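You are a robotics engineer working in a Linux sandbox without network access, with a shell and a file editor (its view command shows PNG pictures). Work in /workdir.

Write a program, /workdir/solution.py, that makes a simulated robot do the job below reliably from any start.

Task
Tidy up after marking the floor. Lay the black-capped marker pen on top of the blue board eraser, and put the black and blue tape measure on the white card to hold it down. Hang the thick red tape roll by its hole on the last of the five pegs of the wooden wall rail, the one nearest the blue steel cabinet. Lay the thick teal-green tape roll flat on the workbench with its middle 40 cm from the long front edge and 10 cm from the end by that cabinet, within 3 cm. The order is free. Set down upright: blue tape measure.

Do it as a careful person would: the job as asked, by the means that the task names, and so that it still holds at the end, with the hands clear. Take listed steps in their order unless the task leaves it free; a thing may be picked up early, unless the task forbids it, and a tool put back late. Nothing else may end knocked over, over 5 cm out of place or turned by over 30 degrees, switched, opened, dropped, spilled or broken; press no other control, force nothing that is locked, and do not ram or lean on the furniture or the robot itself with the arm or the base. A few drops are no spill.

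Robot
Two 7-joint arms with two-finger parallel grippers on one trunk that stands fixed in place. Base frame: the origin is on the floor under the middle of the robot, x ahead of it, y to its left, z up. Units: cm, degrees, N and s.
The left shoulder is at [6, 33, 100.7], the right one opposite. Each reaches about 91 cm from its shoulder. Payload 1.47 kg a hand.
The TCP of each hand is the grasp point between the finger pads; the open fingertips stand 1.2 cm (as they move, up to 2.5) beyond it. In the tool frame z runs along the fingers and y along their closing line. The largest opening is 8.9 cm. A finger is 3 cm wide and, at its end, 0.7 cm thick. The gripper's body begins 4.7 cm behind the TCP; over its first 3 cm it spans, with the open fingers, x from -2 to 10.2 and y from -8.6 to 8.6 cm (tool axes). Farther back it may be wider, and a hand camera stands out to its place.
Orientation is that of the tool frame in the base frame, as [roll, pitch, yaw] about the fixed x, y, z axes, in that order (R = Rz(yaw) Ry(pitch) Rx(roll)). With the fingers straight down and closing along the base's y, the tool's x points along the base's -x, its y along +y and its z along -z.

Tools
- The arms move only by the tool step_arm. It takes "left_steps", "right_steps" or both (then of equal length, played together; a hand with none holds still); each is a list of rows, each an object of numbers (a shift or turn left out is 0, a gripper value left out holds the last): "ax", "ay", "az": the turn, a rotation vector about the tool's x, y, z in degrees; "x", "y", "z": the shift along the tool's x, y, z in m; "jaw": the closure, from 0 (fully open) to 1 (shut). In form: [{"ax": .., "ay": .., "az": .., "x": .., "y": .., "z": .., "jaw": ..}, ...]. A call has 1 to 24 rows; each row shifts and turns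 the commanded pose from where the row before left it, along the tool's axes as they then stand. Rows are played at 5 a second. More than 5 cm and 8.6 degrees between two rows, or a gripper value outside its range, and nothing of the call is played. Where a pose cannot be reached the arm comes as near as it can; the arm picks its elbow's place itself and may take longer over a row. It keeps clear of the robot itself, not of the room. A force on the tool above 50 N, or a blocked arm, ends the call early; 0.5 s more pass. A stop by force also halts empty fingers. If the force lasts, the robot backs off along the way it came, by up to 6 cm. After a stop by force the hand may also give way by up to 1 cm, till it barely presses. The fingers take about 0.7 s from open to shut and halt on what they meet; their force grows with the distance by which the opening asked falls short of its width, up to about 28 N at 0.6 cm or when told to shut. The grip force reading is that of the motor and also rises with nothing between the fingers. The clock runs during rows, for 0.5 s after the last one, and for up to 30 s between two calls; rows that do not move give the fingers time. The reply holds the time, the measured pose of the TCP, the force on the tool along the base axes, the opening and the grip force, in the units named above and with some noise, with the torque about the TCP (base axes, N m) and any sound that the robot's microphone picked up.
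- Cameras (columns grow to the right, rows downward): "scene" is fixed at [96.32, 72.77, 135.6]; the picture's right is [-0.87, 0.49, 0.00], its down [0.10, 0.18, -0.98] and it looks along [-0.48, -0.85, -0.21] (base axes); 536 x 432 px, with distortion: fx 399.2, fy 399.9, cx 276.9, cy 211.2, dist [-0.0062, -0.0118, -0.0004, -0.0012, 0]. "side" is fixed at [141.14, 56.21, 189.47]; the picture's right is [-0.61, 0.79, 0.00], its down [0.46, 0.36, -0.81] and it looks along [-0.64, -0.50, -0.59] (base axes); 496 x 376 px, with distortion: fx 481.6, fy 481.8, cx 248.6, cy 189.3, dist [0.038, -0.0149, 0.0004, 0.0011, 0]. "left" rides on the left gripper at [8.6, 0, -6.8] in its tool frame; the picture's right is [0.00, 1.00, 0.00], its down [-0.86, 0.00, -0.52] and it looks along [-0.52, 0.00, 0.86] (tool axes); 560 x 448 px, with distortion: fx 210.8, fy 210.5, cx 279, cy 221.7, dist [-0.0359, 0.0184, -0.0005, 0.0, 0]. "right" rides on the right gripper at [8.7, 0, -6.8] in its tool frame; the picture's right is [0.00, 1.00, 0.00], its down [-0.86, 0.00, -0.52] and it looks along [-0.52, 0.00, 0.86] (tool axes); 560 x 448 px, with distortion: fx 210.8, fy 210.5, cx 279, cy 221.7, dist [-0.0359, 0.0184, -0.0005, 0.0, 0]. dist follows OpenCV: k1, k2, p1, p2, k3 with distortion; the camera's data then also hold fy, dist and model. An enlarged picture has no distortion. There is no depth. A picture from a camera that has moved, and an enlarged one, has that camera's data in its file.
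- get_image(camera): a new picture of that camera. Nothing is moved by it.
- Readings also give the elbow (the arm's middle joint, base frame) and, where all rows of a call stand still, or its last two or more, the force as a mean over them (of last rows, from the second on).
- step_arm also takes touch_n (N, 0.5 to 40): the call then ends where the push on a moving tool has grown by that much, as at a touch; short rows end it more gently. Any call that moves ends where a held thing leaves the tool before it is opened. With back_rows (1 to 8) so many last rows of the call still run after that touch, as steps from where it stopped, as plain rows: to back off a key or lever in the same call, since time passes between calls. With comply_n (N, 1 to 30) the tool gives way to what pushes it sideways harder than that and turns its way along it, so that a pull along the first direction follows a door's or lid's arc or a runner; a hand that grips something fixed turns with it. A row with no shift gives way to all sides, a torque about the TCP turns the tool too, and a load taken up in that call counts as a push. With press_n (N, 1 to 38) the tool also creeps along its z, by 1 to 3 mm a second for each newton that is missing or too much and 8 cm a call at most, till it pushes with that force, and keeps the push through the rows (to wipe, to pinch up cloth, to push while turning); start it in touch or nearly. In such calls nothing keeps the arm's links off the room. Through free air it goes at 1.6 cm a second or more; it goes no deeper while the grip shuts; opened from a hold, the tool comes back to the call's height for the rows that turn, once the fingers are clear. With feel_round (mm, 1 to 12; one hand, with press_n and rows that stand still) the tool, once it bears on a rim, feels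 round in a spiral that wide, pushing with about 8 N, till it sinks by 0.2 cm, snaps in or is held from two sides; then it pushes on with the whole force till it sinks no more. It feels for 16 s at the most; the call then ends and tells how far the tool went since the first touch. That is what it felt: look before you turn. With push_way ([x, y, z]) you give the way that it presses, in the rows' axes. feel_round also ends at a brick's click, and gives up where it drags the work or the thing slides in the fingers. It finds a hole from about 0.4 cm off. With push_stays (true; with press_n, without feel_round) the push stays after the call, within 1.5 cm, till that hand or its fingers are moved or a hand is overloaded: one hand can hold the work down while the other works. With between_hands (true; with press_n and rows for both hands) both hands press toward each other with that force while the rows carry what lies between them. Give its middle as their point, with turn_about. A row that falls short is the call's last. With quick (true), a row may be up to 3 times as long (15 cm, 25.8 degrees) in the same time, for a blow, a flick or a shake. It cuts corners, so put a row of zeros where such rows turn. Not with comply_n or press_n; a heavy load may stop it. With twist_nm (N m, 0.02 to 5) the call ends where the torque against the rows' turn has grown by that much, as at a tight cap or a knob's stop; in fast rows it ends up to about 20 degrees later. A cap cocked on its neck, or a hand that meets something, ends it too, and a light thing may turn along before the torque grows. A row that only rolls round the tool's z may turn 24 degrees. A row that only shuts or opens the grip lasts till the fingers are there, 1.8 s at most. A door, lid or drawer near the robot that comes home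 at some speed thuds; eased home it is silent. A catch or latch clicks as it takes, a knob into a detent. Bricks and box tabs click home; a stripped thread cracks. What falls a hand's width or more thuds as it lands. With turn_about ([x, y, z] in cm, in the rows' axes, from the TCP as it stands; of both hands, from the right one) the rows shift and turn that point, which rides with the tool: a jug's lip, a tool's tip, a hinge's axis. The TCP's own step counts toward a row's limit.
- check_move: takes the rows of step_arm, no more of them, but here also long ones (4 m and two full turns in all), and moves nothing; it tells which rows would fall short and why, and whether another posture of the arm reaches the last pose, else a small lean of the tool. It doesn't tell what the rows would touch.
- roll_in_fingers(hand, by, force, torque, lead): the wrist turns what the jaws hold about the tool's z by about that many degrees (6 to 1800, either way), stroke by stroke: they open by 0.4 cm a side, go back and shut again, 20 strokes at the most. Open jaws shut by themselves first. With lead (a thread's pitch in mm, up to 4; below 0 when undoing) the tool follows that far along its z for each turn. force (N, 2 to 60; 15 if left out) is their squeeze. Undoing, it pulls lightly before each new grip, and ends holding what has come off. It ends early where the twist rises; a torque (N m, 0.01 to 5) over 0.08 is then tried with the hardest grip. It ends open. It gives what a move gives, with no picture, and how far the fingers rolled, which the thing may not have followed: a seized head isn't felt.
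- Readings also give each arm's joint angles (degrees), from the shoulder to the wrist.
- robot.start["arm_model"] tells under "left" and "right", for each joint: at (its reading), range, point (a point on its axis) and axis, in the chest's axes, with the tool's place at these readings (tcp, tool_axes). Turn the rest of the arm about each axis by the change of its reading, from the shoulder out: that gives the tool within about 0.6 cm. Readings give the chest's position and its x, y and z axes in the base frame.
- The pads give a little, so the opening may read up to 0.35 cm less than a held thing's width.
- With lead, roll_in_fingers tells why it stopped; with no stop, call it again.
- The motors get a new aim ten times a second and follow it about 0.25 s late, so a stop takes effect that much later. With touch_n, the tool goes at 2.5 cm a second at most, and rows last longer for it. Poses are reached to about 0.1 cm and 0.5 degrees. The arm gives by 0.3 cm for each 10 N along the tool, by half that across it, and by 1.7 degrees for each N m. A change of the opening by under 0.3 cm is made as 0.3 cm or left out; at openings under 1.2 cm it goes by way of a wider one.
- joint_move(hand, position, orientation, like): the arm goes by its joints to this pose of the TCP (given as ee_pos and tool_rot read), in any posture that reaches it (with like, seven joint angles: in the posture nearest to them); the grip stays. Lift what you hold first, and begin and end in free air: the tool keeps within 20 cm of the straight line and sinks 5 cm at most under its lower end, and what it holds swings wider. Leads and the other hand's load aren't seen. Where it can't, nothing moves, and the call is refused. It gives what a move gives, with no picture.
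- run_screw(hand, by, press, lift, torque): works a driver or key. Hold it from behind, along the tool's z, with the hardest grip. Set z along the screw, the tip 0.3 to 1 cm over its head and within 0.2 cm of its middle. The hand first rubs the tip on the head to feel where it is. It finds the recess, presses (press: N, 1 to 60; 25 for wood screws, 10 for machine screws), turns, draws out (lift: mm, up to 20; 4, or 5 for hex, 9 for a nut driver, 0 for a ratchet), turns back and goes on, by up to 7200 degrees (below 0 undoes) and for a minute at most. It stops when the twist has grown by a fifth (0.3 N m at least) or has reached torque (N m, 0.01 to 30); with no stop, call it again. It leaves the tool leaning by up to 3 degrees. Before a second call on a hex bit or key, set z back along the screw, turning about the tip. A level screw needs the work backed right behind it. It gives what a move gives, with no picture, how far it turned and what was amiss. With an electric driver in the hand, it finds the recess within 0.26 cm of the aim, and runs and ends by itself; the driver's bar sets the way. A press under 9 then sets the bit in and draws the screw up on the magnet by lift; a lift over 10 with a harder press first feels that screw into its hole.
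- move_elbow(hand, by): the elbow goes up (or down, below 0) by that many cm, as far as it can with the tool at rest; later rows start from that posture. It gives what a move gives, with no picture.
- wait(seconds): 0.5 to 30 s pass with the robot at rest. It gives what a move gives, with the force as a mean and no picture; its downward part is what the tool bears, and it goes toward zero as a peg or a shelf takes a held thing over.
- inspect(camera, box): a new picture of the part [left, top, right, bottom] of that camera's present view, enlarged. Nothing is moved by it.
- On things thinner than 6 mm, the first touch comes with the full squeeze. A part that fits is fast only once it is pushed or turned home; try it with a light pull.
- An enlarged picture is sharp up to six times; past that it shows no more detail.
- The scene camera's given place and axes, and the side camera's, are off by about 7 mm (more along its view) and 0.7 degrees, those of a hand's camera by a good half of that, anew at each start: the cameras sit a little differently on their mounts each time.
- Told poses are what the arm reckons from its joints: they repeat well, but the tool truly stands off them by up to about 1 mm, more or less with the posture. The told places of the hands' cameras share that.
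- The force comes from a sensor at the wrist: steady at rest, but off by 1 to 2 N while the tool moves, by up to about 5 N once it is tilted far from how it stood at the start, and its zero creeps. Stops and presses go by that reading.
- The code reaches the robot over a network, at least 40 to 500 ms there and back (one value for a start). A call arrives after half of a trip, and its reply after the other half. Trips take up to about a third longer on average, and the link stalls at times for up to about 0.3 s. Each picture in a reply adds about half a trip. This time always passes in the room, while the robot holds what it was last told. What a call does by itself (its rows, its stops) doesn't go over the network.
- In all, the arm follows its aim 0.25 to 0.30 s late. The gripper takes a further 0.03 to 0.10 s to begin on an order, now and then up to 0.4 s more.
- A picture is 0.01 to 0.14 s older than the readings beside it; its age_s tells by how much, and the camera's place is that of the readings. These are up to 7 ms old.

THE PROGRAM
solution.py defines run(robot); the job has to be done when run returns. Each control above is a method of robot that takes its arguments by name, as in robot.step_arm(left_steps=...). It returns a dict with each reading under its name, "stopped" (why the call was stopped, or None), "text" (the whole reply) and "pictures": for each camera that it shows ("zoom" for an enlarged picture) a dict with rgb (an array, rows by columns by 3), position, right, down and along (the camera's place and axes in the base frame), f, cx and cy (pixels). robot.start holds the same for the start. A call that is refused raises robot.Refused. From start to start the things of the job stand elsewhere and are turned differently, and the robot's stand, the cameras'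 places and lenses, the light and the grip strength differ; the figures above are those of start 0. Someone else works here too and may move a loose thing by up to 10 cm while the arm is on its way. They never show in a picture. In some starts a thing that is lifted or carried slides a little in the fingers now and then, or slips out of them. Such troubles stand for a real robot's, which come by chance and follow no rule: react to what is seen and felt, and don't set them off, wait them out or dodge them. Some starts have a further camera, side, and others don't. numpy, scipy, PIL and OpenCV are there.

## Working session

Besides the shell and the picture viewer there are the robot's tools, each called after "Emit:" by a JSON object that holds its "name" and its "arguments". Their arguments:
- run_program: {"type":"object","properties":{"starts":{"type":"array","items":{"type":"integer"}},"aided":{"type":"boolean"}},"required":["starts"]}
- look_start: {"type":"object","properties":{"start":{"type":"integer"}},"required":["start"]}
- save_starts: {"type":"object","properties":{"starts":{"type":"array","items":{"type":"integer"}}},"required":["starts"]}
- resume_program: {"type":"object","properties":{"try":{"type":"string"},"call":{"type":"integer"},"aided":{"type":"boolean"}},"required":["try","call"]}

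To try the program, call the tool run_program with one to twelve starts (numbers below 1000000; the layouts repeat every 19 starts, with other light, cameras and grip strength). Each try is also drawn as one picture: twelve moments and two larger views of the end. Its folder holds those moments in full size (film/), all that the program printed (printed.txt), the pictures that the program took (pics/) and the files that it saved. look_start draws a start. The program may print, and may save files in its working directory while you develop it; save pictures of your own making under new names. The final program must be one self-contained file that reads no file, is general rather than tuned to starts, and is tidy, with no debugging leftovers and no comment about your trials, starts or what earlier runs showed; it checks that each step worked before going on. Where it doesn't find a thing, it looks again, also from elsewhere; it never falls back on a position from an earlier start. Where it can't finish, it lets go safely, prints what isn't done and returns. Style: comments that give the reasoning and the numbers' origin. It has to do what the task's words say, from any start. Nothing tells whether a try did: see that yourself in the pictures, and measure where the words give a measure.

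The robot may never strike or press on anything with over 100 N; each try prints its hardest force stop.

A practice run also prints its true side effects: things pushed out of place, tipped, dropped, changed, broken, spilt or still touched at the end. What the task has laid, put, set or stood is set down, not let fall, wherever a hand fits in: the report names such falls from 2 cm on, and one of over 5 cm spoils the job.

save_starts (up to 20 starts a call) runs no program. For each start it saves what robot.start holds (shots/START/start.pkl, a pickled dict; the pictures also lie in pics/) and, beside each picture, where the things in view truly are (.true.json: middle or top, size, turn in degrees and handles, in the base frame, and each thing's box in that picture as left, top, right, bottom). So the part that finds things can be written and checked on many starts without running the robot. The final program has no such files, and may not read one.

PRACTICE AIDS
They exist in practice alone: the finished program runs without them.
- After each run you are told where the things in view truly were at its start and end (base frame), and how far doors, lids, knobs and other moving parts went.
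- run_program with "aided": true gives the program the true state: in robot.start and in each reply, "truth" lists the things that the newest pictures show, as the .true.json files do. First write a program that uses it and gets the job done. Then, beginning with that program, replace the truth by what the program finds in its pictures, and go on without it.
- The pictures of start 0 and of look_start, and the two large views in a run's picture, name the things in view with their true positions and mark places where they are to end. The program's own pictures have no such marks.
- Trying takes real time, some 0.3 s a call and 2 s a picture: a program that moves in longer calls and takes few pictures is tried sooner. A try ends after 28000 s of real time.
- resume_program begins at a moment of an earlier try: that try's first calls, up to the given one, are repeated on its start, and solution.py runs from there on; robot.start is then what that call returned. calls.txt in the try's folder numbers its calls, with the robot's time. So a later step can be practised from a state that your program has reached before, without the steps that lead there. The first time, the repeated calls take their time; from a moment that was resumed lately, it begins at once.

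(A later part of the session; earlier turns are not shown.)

View /workdir/v/h.png

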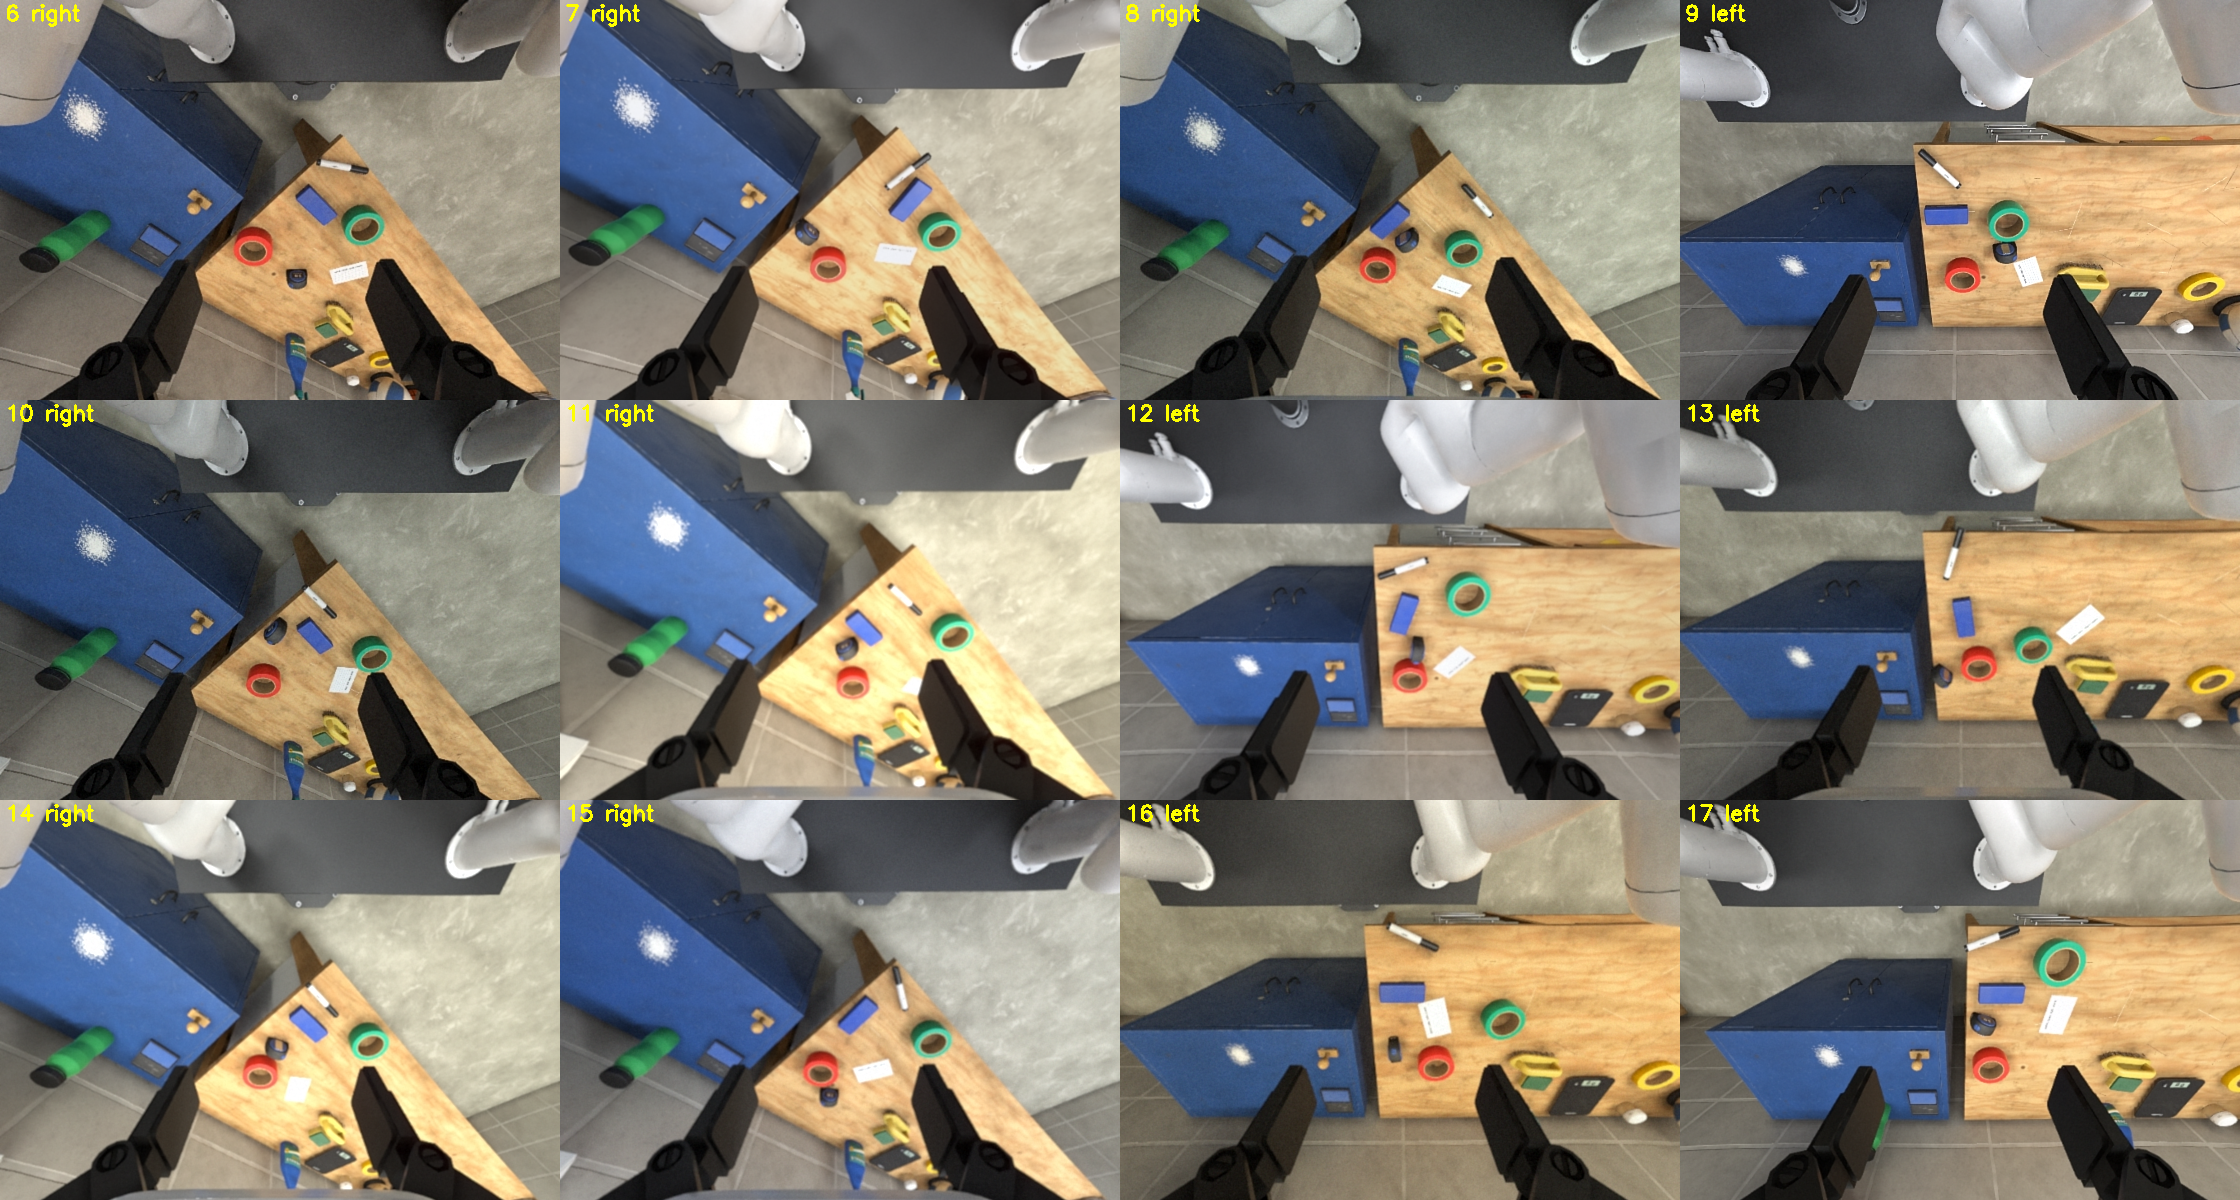

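View /workdir/v/p.png

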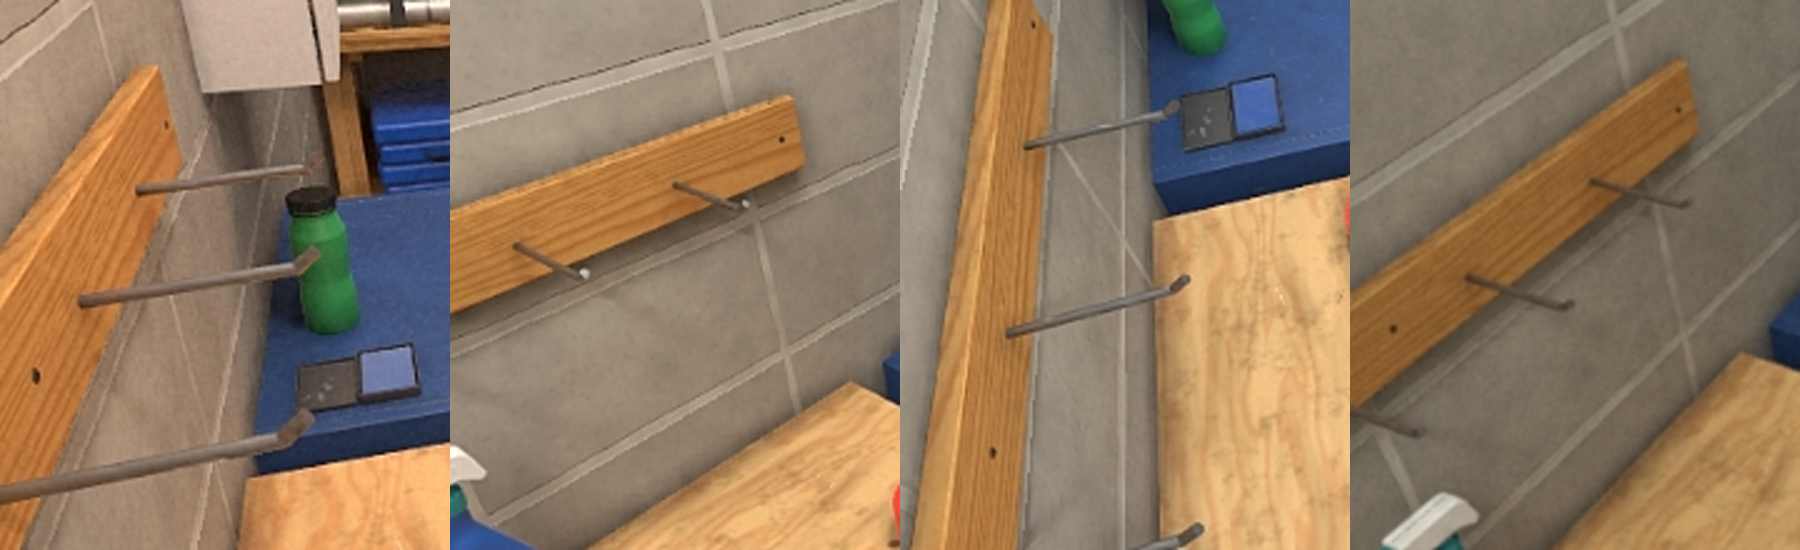

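Emit:
{"name": "look_start", "arguments": {"start": 2}}

```text
time_s: 0.0
left_ee_pos: [22.07, 23.25, 137.68]
left_tool_rot: [-179.9, 0.1, -180.0]
left_ft_force: [0.0, 0.0, 0.0]
left_wrist_torque: [0.0, 0.0, 0.0]
left_opening: 8.88
left_gripper_force: 0.0
left_joint angles: [60.7, -17.3, -14.0, 52.9, -7.0, 143.6, -138.4]
left_elbow: [5.18, 37.01, 130.2]
right_ee_pos: [32.69, -32.99, 122.94]
right_tool_rot: [180.0, 0.0, -180.0]
right_ft_force: [0.0, 0.0, 0.0]
right_wrist_torque: [0.0, 0.0, 0.0]
right_opening: 8.88
right_gripper_force: 0.0
right_joint angles: [60.4, -40.2, -28.5, 99.1, -20.0, 116.0, -151.2]
right_elbow: [0.58, -47.6, 126.09]
chest position: [0.01, -0.0, 100.69]
chest axes: [[1.0, 0.0, 0.0], [0.0, 1.0, 0.0], [0.0, 0.0, 1.0]]
pictures: runs/002_start2/pics/000_scene.png, runs/002_start2/pics/000_right.png, runs/002_start2/pics/000_left.png, runs/002_start2/pics/000_side.png
```

View /workdir/runs/002_start2/pics/000_left.png

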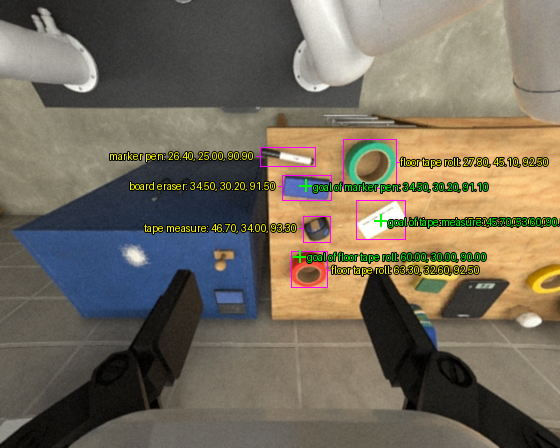

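```bash
cd /workdir; cat > k0.py <<'E'
import pickle,numpy as np
from scipy.spatial.transform import Rotation as Ro
np.set_printoptions(precision=3,suppress=True)
for s in (0,5):
  d=pickle.load(open(f'shots/{s}/start.pkl','rb'))
  for h in ('left','right'):
    m=d['arm_model'][h]
    P=np.array(m['point']);A=np.array(m['axis']);A/=np.linalg.norm(A,axis=1)[:,None]
    R=np.eye(3);t=np.zeros(3)
    print(s,h)
    for i in range(7):
        print('  ',R@P[i]+t,R@A[i])
        Q=Ro.from_rotvec(A[i]*np.radians(-m['at'][i])).as_matrix()
        t=t+R@(P[i]-Q@P[i]);R=R@Q
    print('  tcp',R@m['tcp']+t,(R@np.array(m['tool_axes']).T).T.tolist().__repr__()[:0],(R@np.array(m['tool_axes']).T).T.ravel())
E
python3 k0.py
```

```text
0 left
   [ 6. 33.  0.] [ 0.  0. -1.]
   [ 6. 33.  0.] [-0.  1.  0.]
   [ 6.005 32.998 29.298] [-0.  0. -1.]
   [11.254 33.004 29.296] [ 0.  1. -0.]
   [ 3.501 33.    63.543] [-0. -0. -1.]
   [ 3.501 33.    63.543] [-0.  1. -0.]
   [-4.103 32.997 73.245] [-0. -0. -1.]
  tcp [-4.106 32.988 88.225]  [-1. -0.  0.  0. -1.  0.  0.  0.  1.]
0 right
   [  6. -33.   0.] [0. 0. 1.]
   [  6. -33.   0.] [0. 1. 0.]
   [  5.998 -33.001  29.301] [-0. -0.  1.]
   [ 11.251 -33.003  29.301] [ 0.  1. -0.]
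   [  3.493 -32.997  63.553] [-0. -0.  1.]
   [  3.493 -32.997  63.553] [0. 1. 0.]
   [ -4.108 -32.998  73.259] [-0. -0.  1.]
  tcp [ -4.109 -32.992  88.239]  [-1. -0. -0.  0. -1. -0. -0. -0.  1.]
5 left
   [ 6. 33.  0.] [ 0.  0. -1.]
   [ 6. 33.  0.] [0. 1. 0.]
   [ 5.995 33.003 29.297] [ 0. -0. -1.]
   [11.251 32.998 29.298] [ 0.  1. -0.]
   [ 3.493 33.007 63.546] [ 0. -0. -1.]
   [ 3.493 33.007 63.546] [ 0.  1. -0.]
   [-4.109 33.007 73.247] [ 0. -0. -1.]
  tcp [-4.109 33.013 88.227]  [-1.  0. -0. -0. -1.  0. -0.  0.  1.]
5 right
   [  6. -33.   0.] [0. 0. 1.]
   [  6. -33.   0.] [-0.  1.  0.]
   [  5.997 -33.002  29.301] [ 0. -0.  1.]
   [ 11.253 -32.999  29.297] [ 0.  1. -0.]
   [  3.5   -32.995  63.549] [ 0. -0.  1.]
   [  3.5   -32.995  63.549] [-0.  1. -0.]
   [ -4.099 -32.999  73.251] [-0.  0.  1.]
  tcp [ -4.101 -32.997  88.231]  [-1. -0. -0.  0. -1.  0. -0.  0.  1.]
```

```bash
mkdir -p /workdir/parts; cd /workdir; cat > parts/x_base.py <<'E'
import numpy as np, cv2, pickle
from scipy.spatial.transform import Rotation
def rot(axis,deg): return Rotation.from_rotvec(np.asarray(axis,float)/np.linalg.norm(axis)*np.radians(deg)).as_matrix()
def down(yaw): return rot([0,0,1],yaw)@np.diag([-1.,1,-1])
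class X:
    def __init__(s,robot): s.r=robot; s.last=robot.start; s.n=0
    def pose(s,h): return np.array(s.last[h+'_ee_pos'],float),Rotation.from_euler('xyz',s.last[h+'_tool_rot'],degrees=True).as_matrix()
    def rows(s,p0,R0,p1,R1,step=4.5,turn=8):
        rv=Rotation.from_matrix(R0.T@R1).as_rotvec()
        n=int(max(1,np.ceil(np.linalg.norm(p1-p0)/step),np.ceil(np.degrees(np.linalg.norm(rv))/turn)))
        out=[];R=R0
        for i in range(n):
            d=R.T@(p1-p0)/n/100; a=np.degrees(rv)/n
            out.append(dict(x=d[0],y=d[1],z=d[2],ax=a[0],ay=a[1],az=a[2]))
            R=R@Rotation.from_rotvec(rv/n).as_matrix()
        return out
    def go(s,h,p,R=None,step=4.5,**k):
        p0,R0=s.pose(h); R=R0 if R is None else R
        rows=s.rows(p0,R0,np.array(p,float),R,step)
        for i in range(0,len(rows),24):
            s.last=s.r.step_arm(**{h+'_steps':rows[i:i+24]},**k)
            if s.last['stopped']: break
        print('go',h,np.round(p,2),'->',s.last[h+'_ee_pos'],s.last[h+'_tool_rot'],s.last[h+'_joint angles'],'F',s.last[h+'_ft_force'],'op',s.last[h+'_opening'],s.last['stopped'],s.last['time_s'],list(s.last.get('pictures',{})))
    def jaw(s,h,j):
        s.last=s.r.step_arm(**{h+'_steps':[dict(jaw=j)]})
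        print('jaw',j,s.last[h+'_opening'],s.last[h+'_gripper_force'],s.last[h+'_ft_force'],s.last['stopped'],s.last['time_s'])
E
cat parts/x_base.py - > solution.py <<'E'
def run(robot):
    x=X(robot)
    print(robot.start.get('truth'))
    h='right'
    x.go(h,[45,-10,115],down(0))
    print(x.last['text'])
    print({k:v for k,v in x.last.items() if k not in('text','pictures')})
    r=robot.get_image(camera=h); print(r['text'], list(r))
    r=robot.inspect(camera=h,box=[200,130,400,290]); print(r['text'],{k:(v.shape if k=='rgb' else v) for k,v in r['pictures']['zoom'].items()})
    r=robot.check_move(right_steps=[dict(x=-0.2),dict(x=-0.3)]); print(r)
    r=robot.check_move(right_steps=[dict(x=-0.05),dict(az=170),dict(az=100)]); print(r)
    x.go(h,[56,-22,106],down(86))
    robot.get_image(camera=h); robot.inspect(camera=h,box=[200,150,360,290])
    x.go(h,[42,-2,104],down(46))
    robot.get_image(camera=h); robot.inspect(camera=h,box=[160,120,400,300])
    x.jaw(h,0.5); robot.get_image(camera=h)
    x.jaw(h,1); robot.get_image(camera=h)
    x.jaw(h,0)
    x.go(h,[50,-15,120],down(-45))
    x.go(h,[66,-14,125],down(-45)@rot([0,1,0],-60))
    robot.get_image(camera=h); robot.inspect(camera=h,box=[160,120,400,300])
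    robot.get_image(camera='scene')
E
```

```text
(no output)
```

Emit:
{"name": "run_program", "arguments": {"starts": [0], "aided": true}}

```text
start 0: the program ran to its end; ended at 23 s after 21 calls; force stops 0; side effects: none; picture: runs/003_start0/film.png
truly, at the start (base frame, cm): marker pen middle [38.2, 1.7, 90.9], turned 46.0 degrees; board eraser middle [46.4, -5.2, 91.5], turned 135.0 degrees; tape measure middle [56.1, -22.0, 93.3], turned 176.0 degrees; index card middle [69.0, 4.9, 90.1], turned -106.0 degrees; floor tape roll middle [72.6, -16.8, 92.5], turned -172.0 degrees; fifth tape peg top [89.4, -32.9, 130.6], turned -135.0 degrees; floor tape roll middle [49.3, 11.4, 92.5], turned 128.0 degrees; workbench top top [143.2, 44.2, 90.0], turned 135.0 degrees
truly, at the end (base frame, cm): marker pen middle [38.2, 1.7, 90.9], turned 46.0 degrees; board eraser middle [46.4, -5.2, 91.5], turned 135.0 degrees; tape measure middle [56.1, -22.0, 93.3], turned 176.0 degrees; index card middle [69.0, 4.9, 90.1], turned -106.0 degrees; floor tape roll middle [72.6, -16.8, 92.5], turned -172.0 degrees; fifth tape peg top [89.4, -32.9, 130.6], turned -135.0 degrees; floor tape roll middle [49.3, 11.4, 92.5], turned 128.0 degrees; workbench top top [143.2, 44.2, 90.0], turned 135.0 degrees
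truly, parts that move: top drawer slides from 0 (shut) to 455 (open) mm: 0 at the start, 0 to 0 on the way, 0 at the end
 95.0]}, {'name': 'fifth tape peg', 'top': [89.4, -32.9, 130.6], 'size': [0.8, 11.0], 'yaw': -135.0}, {'name': 'floor tape roll', 'centre': [49.3, 11.4, 92.5], 'size': [11.0, 11.0, 5.0], 'yaw': 128.0, 'tilt': 0, 'foot_top_z': [90.0, 95.0]}, {'name': 'workbench top', 'top': [143.2, 44.2, 90.0], 'size': [49.4, 221.0], 'yaw': 135.0}, {'name': 'rubber stamp', 'centre': [44.5, -37.5, 93.8], 'size': [6.2, 3.2, 7.7], 'yaw': -135.0, 'tilt': 0, 'foot_top_z': [90.0, 97.7]}], 'pictures': {}}
{'stopped': None, 'text': 'every row is in reach', 'every row is in reach': '', 'truth': [{'name': 'marker pen', 'centre': [38.2, 1.7, 90.9], 'size': [13.5, 2.0, 1.8], 'yaw': 46.0, 'tilt': 0, 'foot_top_z': [90.0, 91.8]}, {'name': 'board eraser', 'centre': [46.4, -5.2, 91.5], 'size': [5.2, 12.2, 3.0], 'yaw': 135.0, 'tilt': 0, 'foot_top_z': [90.0, 93.0]}, {'name': 'tape measure', 'centre': [56.1, -22.0, 93.3], 'size': [7.2, 3.2, 6.7], 'yaw': 176.0, 'tilt': 1, 'foot_top_z': [90.0, 96.7]}, {'name': 'index card', 'centre': [69.0, 4.9, 90.1], 'size': [12.7, 7.6, 0.2], 'yaw': -106.0, 'tilt': 0, 'foot_top_z': [90.0, 90.2]}, {'name': 'floor tape roll', 'centre': [72.6, -16.8, 92.5], 'size': [11.6, 11.6, 5.0], 'yaw': -172.0, 'tilt': 0, 'foot_top_z': [90.0, 95.0]}, {'name': 'fifth tape peg', 'top': [89.4, -32.9, 130.6], 'size': [0.8, 11.0], 'yaw': -135.0}, {'name': 'floor tape roll', 'centre': [49.3, 11.4, 92.5], 'size': [11.0, 11.0, 5.0], 'yaw': 128.0, 'tilt': 0, 'foot_top_z': [90.0, 95.0]}, {'name': 'workbench top', 'top': [143.2, 44.2, 90.0], 'size': [49.4, 221.0], 'yaw': 135.0}, {'name': 'rubber stamp', 'centre': [44.5, -37.5, 93.8], 'size': [6.2, 3.2, 7.7], 'yaw': -135.0, 'tilt':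 0, 'foot_top_z': [90.0, 97.7]}], 'pictures': {}}
go right [ 56 -22 106] -> [52.8, -18.44, 108.51] [180.0, 0.3, -118.8] [154.3, -85.6, -41.0, 87.7, -86.0, 138.8, -175.4] F [-0.2, 0.3, -0.2] op 8.88 None 7.7 []
go right [ 42  -2 104] -> [41.98, -1.93, 104.02] [-179.9, -0.5, -134.1] [165.0, -82.7, -53.1, 98.1, -74.9, 125.3, -135.5] F [-0.2, 0.2, 0.2] op 8.88 None 10.4 []
jaw 0.5 4.48 0.1 [-0.2, 0.2, 0.3] None 12.7
jaw 1 0.0 22.8 [-0.3, 0.0, 0.3] None 14.4
jaw 0 8.88 0.2 [-0.2, 0.0, 0.2] None 16.3
go right [ 50 -15 120] -> [49.95, -15.08, 120.03] [179.7, -0.2, 135.2] [156.6, -57.9, -52.6, 64.8, -68.7, 133.4, -74.0] F [-0.1, 0.0, -0.1] op 8.88 None 19.6 []
go right [ 66 -14 125] -> [65.94, -14.0, 125.02] [-179.3, 60.3, 135.5] [174.4, -44.7, -90.8, 64.7, -112.2, 116.2, -96.0] F [1.3, 1.1, -0.7] op 8.88 None 22.0 []
```

```bash
cd /workdir/runs/003_start0; ls . pics film; cat calls.txt | cut -c1-200; sed -e "s/'truth': \[.*\]}\]/TRUTH/" printed.txt | cut -c1-900 | tail -n +2 | head -70
```

```text
.:
calls.txt
film
film.png
pics
printed.txt
solution.py

film:
00_0s.png
01_0s.png
02_8s.png
03_8s.png
04_13s.png
05_13s.png
06_20s.png
07_20s.png
08_23s.png
09_23s.png
10_23s.png
11_23s.png

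pics:
000_left.json
000_left.png
000_right.json
000_right.png
000_scene.json
000_scene.png
000_side.json
000_side.png
002_right.json
002_right.png
003_zoom.json
003_zoom.png
008_right.json
008_right.png
009_zoom.json
009_zoom.png
011_right.json
011_right.png
012_zoom.json
012_zoom.png
014_right.json
014_right.png
017_right.json
017_right.png
022_right.json
022_right.png
023_zoom.json
023_zoom.png
024_scene.json
024_scene.png
1 2.2 s step_arm
2 2.5 s get_image
3 2.9 s inspect
4 3.2 s check_move
5 3.5 s check_move
6 7.7 s step_arm
7 8.0 s get_image
8 8.3 s inspect
9 10.4 s step_arm
10 10.7 s get_image
11 11.2 s inspect
12 12.7 s step_arm
13 12.9 s get_image
14 14.4 s step_arm
15 14.6 s get_image
16 16.3 s step_arm
17 19.6 s step_arm
18 22.0 s step_arm
19 22.2 s get_image
20 22.6 s inspect
21 22.9 s get_image
go right [ 45 -10 115] -> [45.0, -10.05, 114.96] [-179.9, 0.0, 180.0] [37.9, -2.7, -7.1, 89.9, -0.4, 92.9, -149.2] F [0.1, 0.1, -0.2] op 8.88 None 2.2 []
time_s: 2.2
left_ee_pos: [32.71, 33.01, 122.94]
left_tool_rot: [-180.0, 0.0, -180.0]
left_ft_force: [-0.1, 0.2, -0.1]
left_wrist_torque: [-0.02, -0.03, 0.0]
left_opening: 8.88
left_gripper_force: 0.0
left_joint angles: [74.7, -45.7, -31.7, 98.2, -25.8, 120.2, -142.3]
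left_elbow: [4.01, 50.9, 124.4]
right_ee_pos: [45.0, -10.05, 114.96]
right_tool_rot: [-179.9, 0.0, 180.0]
right_ft_force: [0.1, 0.1, -0.2]
right_wrist_torque: [0.0, 0.0, -0.01]
right_opening: 8.88
right_gripper_force: 0.2
right_joint angles: [37.9, -2.7, -7.1, 89.9, -0.4, 92.9, -149.2]
right_elbow: [9.39, -31.2, 130.21]
right joints allow a turn about the tool's z of: [320.0, -20.0]
chest position: [0.0, -0.0, 100.71]
chest axes: [[1.0, 0.0, -0.0001], [0.0, 1.0, 0.0], [0.0001, 0.0, 1.0]]
{'stopped': None, 'time_s': 2.2, 'left_ee_pos': [32.71, 33.01, 122.94], 'left_tool_rot': [-180.0, 0.0, -180.0], 'left_ft_force': [-0.1, 0.2, -0.1], 'left_wrist_torque': [-0.02, -0.03, 0.0], 'left_opening': 8.88, 'left_gripper_force': 0.0, 'left_joint angles': [74.7, -45.7, -31.7, 98.2, -25.8, 120.2, -142.3], 'left_elbow': [4.01, 50.9, 124.4], 'right_ee_pos': [45.0, -10.05, 114.96], 'right_tool_rot': [-179.9, 0.0, 180.0], 'right_ft_force': [0.1, 0.1, -0.2], 'right_wrist_torque': [0.0, 0.0, -0.01], 'right_opening': 8.88, 'right_gripper_force': 0.2, 'right_joint angles': [37.9, -2.7, -7.1, 89.9, -0.4, 92.9, -149.2], 'right_elbow': [9.39, -31.2, 130.21], "right joints allow a turn about the tool's z of": [320.0, -20.0], 'chest position': [0.0, -0.0, 100.71], 'chest axes': [[1.0, 0.0, -0.0001], [0.0, 1.0, 0.0], [0.0001, 0.0, 1.0]], TRUTH}
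taken ['stopped', 'text', 'taken', 'truth', 'pictures']
2.74 times; it has an f, cx and cy of its own {'position': array([ 36.29, -10.01, 121.95]), 'right': array([ 3.0e-04,  1.0e+00, -1.5e-03]), 'down': array([8.550e-01, 5.000e-04, 5.187e-01]), 'along': array([ 0.5187, -0.0014, -0.855 ]), 'f': 578.6, 'cx': 221.0, 'cy': 255.2, 'age_s': 0.051, 'rgb': (445, 560, 3)}
{'stopped': None, 'text': 'right hand would fall short: row 1, 2 (row 1: the arm is stretched; short by 4.1 cm and 0.0 degrees; no clear posture reaches the last pose from here)', 'right hand would fall short': 'row 1, 2 (row 1: the arm is stretched; short by 4.1 cm and 0.0 degrees; no clear posture reaches the last pose from here)', TRUTH, 'pictures': {}}
{'stopped': None, 'text': 'every row is in reach', 'every row is in reach': '', TRUTH, 'pictures': {}}
go right [ 56 -22 106] -> [52.8, -18.44, 108.51] [180.0, 0.3, -118.8] [154.3, -85.6, -41.0, 87.7, -86.0, 138.8, -175.4] F [-0.2, 0.3, -0.2] op 8.88 None 7.7 []
go right [ 42  -2 104] -> [41.98, -1.93, 104.02] [-179.9, -0.5, -134.1] [165.0, -82.7, -53.1, 98.1, -74.9, 125.3, -135.5] F [-0.2, 0.2, 0.2] op 8.88 None 10.4 []
jaw 0.5 4.48 0.1 [-0.2, 0.2, 0.3] None 12.7
jaw 1 0.0 22.8 [-0.3, 0.0, 0.3] None 14.4
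jaw 0 8.88 0.2 [-0.2, 0.0, 0.2] None 16.3
go right [ 50 -15 120] -> [49.95, -15.08, 120.03] [179.7, -0.2, 135.2] [156.6, -57.9, -52.6, 64.8, -68.7, 133.4, -74.0] F [-0.1, 0.0, -0.1] op 8.88 None 19.6 []
go right [ 66 -14 125] -> [65.94, -14.0, 125.02] [-179.3, 60.3, 135.5] [174.4, -44.7, -90.8, 64.7, -112.2, 116.2, -96.0] F [1.3, 1.1, -0.7] op 8.88 None 22.0 []
```

```bash
cd /workdir; cat > mont.py <<'E'
import sys,cv2,numpy as np
out=sys.argv[1]; n=int(sys.argv[2]); fs=sys.argv[3:]
ims=[]
for f in fs:
    a=cv2.imread(f); s=min(560/a.shape[1],448/a.shape[0]); a=cv2.resize(a,None,fx=s,fy=s,interpolation=cv2.INTER_AREA) if s!=1 else a
    im=np.zeros((448,560,3),np.uint8); im[:a.shape[0],:a.shape[1]]=a[:448,:560]
    cv2.putText(im,f.split('/')[-1][:-4],(5,18),0,0.6,(0,255,255),2); ims.append(im)
while len(ims)%n: ims.append(ims[0]*0)
cv2.imwrite(out,np.vstack([np.hstack(ims[i:i+n]) for i in range(0,len(ims),n)]))
E
cd runs/003_start0/pics; python3 /workdir/mont.py /workdir/v/m.png 3 002_right.png 003_zoom.png 009_zoom.png 011_right.png 012_zoom.png 014_right.png 017_right.png 022_right.png 023_zoom.png
```

```text
(no output)
```

View /workdir/v/m.png

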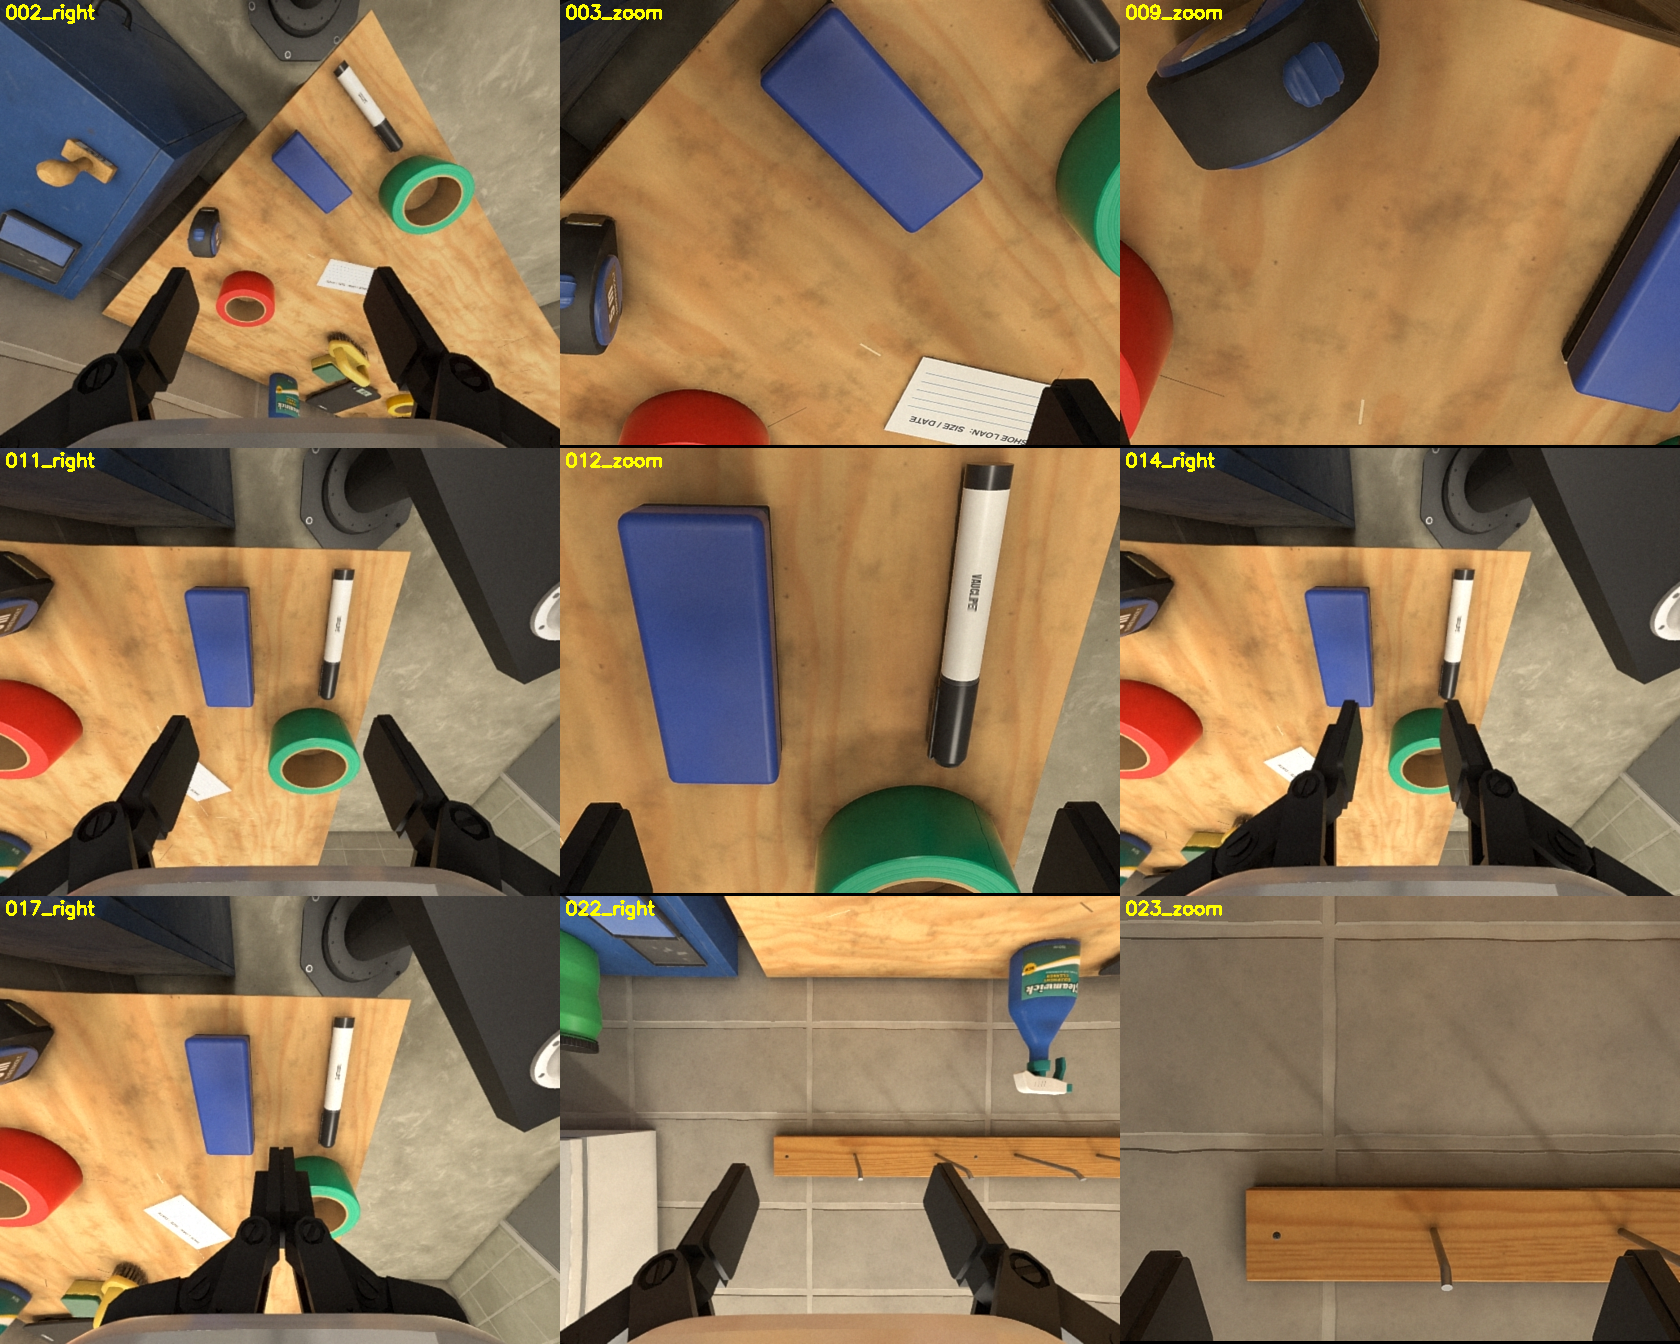

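```bash
cd /workdir; cat > parts/k.py <<'E'
def Rz(deg):
    a = np.radians(np.asarray(deg, float))
    c, s, o = np.cos(a), np.sin(a), np.zeros_like(a)
    return np.stack([c, -s, o, s, c, o, o, o, o + 1], -1).reshape(a.shape + (3, 3))

def Ry(deg):
    a = np.radians(np.asarray(deg, float))
    c, s, o = np.cos(a), np.sin(a), np.zeros_like(a)
    return np.stack([c, o, s, o, o + 1, o, -s, o, c], -1).reshape(a.shape + (3, 3))

def Rx(deg):
    a = np.radians(np.asarray(deg, float))
    c, s, o = np.cos(a), np.sin(a), np.zeros_like(a)
    return np.stack([o + 1, o, o, o, c, -s, o, s, c], -1).reshape(a.shape + (3, 3))

def T(R): return np.swapaxes(R, -1, -2)
def mv(R, v): return (R @ np.asarray(v, float)[..., None])[..., 0]
def unit(v):
    v = np.asarray(v, float)
    return v / np.maximum(np.linalg.norm(v, axis=-1, keepdims=True), 1e-9)

class Arm:
    def __init__(self, name, start):
        model = start["arm_model"][name]
        R, t, points, axes = np.eye(3), np.zeros(3), [], []
        for at, point, axis in zip(model["at"], model["point"], model["axis"]):
            points.append(R @ point + t)
            axes.append(R @ unit(axis))
            back = Rotation.from_rotvec(-np.radians(at) * unit(axis)).as_matrix()
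            t, R = t + R @ (point - back @ point), R @ back
        self.name = name
        self.sign = np.sign([a[1] + a[2] for a in axes])
        self.limits = np.sort(np.array(model["range"]) * self.sign[:, None], axis=1)
        self.shoulder = points[0] + np.round(start["chest position"], 1)
        flat = np.array([1.0, 0.0, 1.0])
        self.upper = (points[3] - points[0]) * flat
        self.fore = (points[5] - points[3]) * flat
        self.hand = (R @ model["tcp"] + t - points[5]) * flat
        self.tool = np.round(R @ np.transpose(model["tool_axes"]))
        self.straight = np.degrees(np.arctan2(self.upper[0], self.upper[2]) - np.arctan2(self.fore[0], self.fore[2]))

    def frames(self, q):
        q = np.asarray(q, float)
        R3 = Rz(q[..., 0]) @ Ry(q[..., 1]) @ Rz(q[..., 2])
        R4 = R3 @ Ry(q[..., 3])
        R6 = R4 @ Rz(q[..., 4]) @ Ry(q[..., 5])
        elbow = self.shoulder + R3 @ self.upper
        wrist = elbow + R4 @ self.fore
        return R3, R4, R6, elbow, wrist, wrist + R6 @ self.hand, R6 @ Rz(q[..., 6]) @ self.tool

    def fk(self, q):
        return self.frames(q)[-2:]

    def ik(self, p, R, q7):
        """p (...,3), R (...,3,3), q7 (...) broadcast -> (...,2,7), nan where none"""
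        R6 = R @ self.tool.T @ Rz(-q7)
        w = p - R6 @ self.hand - self.shoulder
        a, b, d = np.linalg.norm(self.upper), np.linalg.norm(self.fore), np.linalg.norm(w, axis=-1)
        with np.errstate(invalid="ignore", divide="ignore"):
            q4 = self.straight + np.degrees(np.arccos((d * d - a * a - b * b) / (2 * a * b)))
            w3 = self.upper + Ry(q4) @ self.fore
            lean = np.degrees(np.arctan2(w3[..., 0], w3[..., 2]))
            along, y6 = w / d[..., None], R6[..., 1]
            dot = (along * y6).sum(-1)
            e1 = unit(y6 - dot[..., None] * along)
            c = -dot / np.tan(np.radians(q4 - lean)) / np.sqrt(1 - dot * dot)
            out = []
            for side in (1, -1):
                n = c[..., None] * e1 + side * np.sqrt(1 - c * c)[..., None] * np.cross(along, e1)
                R3 = np.stack([n, np.cross(along, n), along], -1) @ Ry(-lean)
                R56 = T(R3 @ Ry(q4)) @ R6
                q = np.degrees(np.stack([np.arctan2(R3[..., 1, 2], R3[..., 0, 2]), np.arccos(R3[..., 2, 2].clip(-1, 1)),
                    np.arctan2(R3[..., 2, 1], -R3[..., 2, 0]), np.radians(q4),
                    np.arctan2(-R56[..., 0, 1], R56[..., 1, 1]), np.arctan2(-R56[..., 2, 0], R56[..., 2, 2]),
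                    np.radians(q7) + 0 * q4], -1))
                flip = np.abs(q[..., 2]) > 90
                q[flip] = q[flip] * [1, -1, 1, 1, 1, 1, 1] + [180, 0, 180, 0, 0, 0, 0]
                out.append((q + 180) % 360 - 180)
        return np.stack(out, -2)
E
cat > t1.py <<'E'
import pickle,time
exec(open('parts/x_base.py').read()); exec(open('parts/k.py').read())
np.set_printoptions(precision=2,suppress=True)
d=pickle.load(open('shots/0/start.pkl','rb'))
for h in ('left','right'):
    A=Arm(h,d); q=np.array(d[h+'_joint angles'])*A.sign
    print(A.sign,A.upper,A.fore,A.hand,A.straight,A.fk(q)[0],d[h+'_ee_pos'])
    p,R=A.fk(q); print(q,A.ik(p,R,np.array([q[6]])))
    t=time.time(); Q=A.ik(np.array([[50,0,95.]]*100)[:,None],np.array([down(30)]*100)[:,None],np.arange(-170,171,2.)[None]); print(time.time()-t,Q.shape)
    Q=Q[0].reshape(-1,7); Q=Q[~np.isnan(Q).any(1)]; print(len(Q),np.abs(A.fk(Q)[0]-[50,0,95]).max(), Q[np.argsort(np.abs(Q[:,2])+np.abs(Q[:,4]))[:3]])
E
python3 t1.py
cat parts/x_base.py parts/k.py - > solution.py <<'E'
def jm(x,h,p,R,q=None):
    A=x.A[h]
    if q is None:
        Q=A.ik(np.array(p,float),R,np.arange(-168,169,1.)).reshape(-1,7); Q=Q[~np.isnan(Q).any(1)]
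        Q=Q[((Q>A.limits[:,0]+5)&(Q<A.limits[:,1]-5)).all(1)]
        q=Q[np.argmin(np.abs(Q[:,2])+np.abs(Q[:,4])+np.maximum(0,Q[:,1]-60)*3)]
    else: p,R=A.fk(q)
    t0=x.last['time_s']; q0=np.array(x.last[h+'_joint angles'])
    try:
        x.last=x.r.joint_move(hand=h,position=[float(v) for v in p],orientation=Rotation.from_matrix(R).as_euler('xyz',degrees=True).tolist(),like=(q*A.sign).tolist())
    except x.r.Refused as e:
        print('REFUSED',h,np.round(q),e); return
    print('jm',h,np.round(p,1),x.last[h+'_ee_pos'],np.round(q*A.sign,1),x.last[h+'_joint angles'],'dq',np.abs(q0-x.last[h+'_joint angles']).max().round(),'dt',round(x.last['time_s']-t0,1),x.last['stopped'],np.round(A.fk(np.array(x.last[h+'_joint angles'])*A.sign)[0],2))
def run(robot):
    x=X(robot); x.A={h:Arm(h,robot.start) for h in('left','right')}
    # the left camera looks at the right gripper from its side
    jm(x,'right',[42,-8,122],down(90))
    print(x.last['text'][-400:])
    jm(x,'left',[42,22,122],down(-90)@Ry(-59))
    for j in (0,0.5,0.75):
        x.jaw('right',j); robot.get_image(camera='left'); robot.inspect(camera='left',box=[200,110,360,270])
    jm(x,'right',[42,-8,122],down(180)); robot.get_image(camera='left');robot.inspect(camera='left',box=[180,110,380,270])
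    x.jaw('right',0)
    jm(x,'left',None,None,np.array([30,-20,0,110,0,90,0.]))
    jm(x,'right',[56,-22,108],down(176)); robot.inspect(camera='right',box=[220,140,340,260])
    jm(x,'right',[55,-10,104],down(-94)@Ry(-20)); robot.get_image(camera='right');robot.inspect(camera='right',box=[200,100,360,260])
    jm(x,'right',[56,-22,120],down(180)); 
    jm(x,'right',[56,-22,120],down(-20)); 
    jm(x,'right',[56,-22,120],down(60)); 
    jm(x,'right',[57,-34,108],down(86)@Ry(-10)); robot.get_image(camera='right');robot.inspect(camera='right',box=[200,100,360,260])
    jm(x,'right',[40,-10,130],down(180)); robot.get_image(camera='right')
    robot.get_image(camera='scene')
E
```

```text
[-1.  1. -1.  1. -1.  1. -1.] [ 5.25  0.   29.3 ] [-7.75 -0.   34.25] [-7.61 -0.   24.68] 22.92328852463553 [ 32.68  33.01 122.94] [32.69, 33.0, 122.95]
[-74.7 -45.7  31.7  98.2  25.8 120.2 142.3] [[[ 169.03  -73.26  -12.19   98.2   154.2  -152.3   142.3 ]
  [ -74.7   -45.7    31.7    98.2    25.8   120.2   142.3 ]]]
0.026922225952148438 (100, 171, 2, 7)
84 6.17284001691587e-14 [[-40.55  16.07   4.16  99.43  -1.28  64.55 114.  ]
 [-32.09  16.09  -5.41  99.43   1.66  64.55 112.  ]
 [-48.83  16.43  13.56  99.41  -4.21  64.65 116.  ]]
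[1. 1. 1. 1. 1. 1. 1.] [ 5.25 -0.   29.3 ] [-7.76  0.   34.25] [-7.6   0.   24.69] 22.9200482375512 [ 27.19 -16.98 137.6 ] [27.16, -17.0, 137.62]
[  41.2   -0.4   -4.    36.5   -0.1  143.9 -142.8] [[[-142.94  -34.63   -0.05   36.5  -179.9  -178.12 -142.8 ]
  [  41.2    -0.4    -4.     36.5    -0.1   143.9  -142.8 ]]]
0.01917886734008789 (100, 171, 2, 7)
66 7.105427357601002e-14 [[  23.87   16.51   14.75   99.4    -4.59   64.67 -170.  ]
 [  16.22   17.3    23.53   99.34   -7.53   64.91 -168.  ]
 [   9.36   18.42   31.54   99.25  -10.48   65.27 -166.  ]]
```

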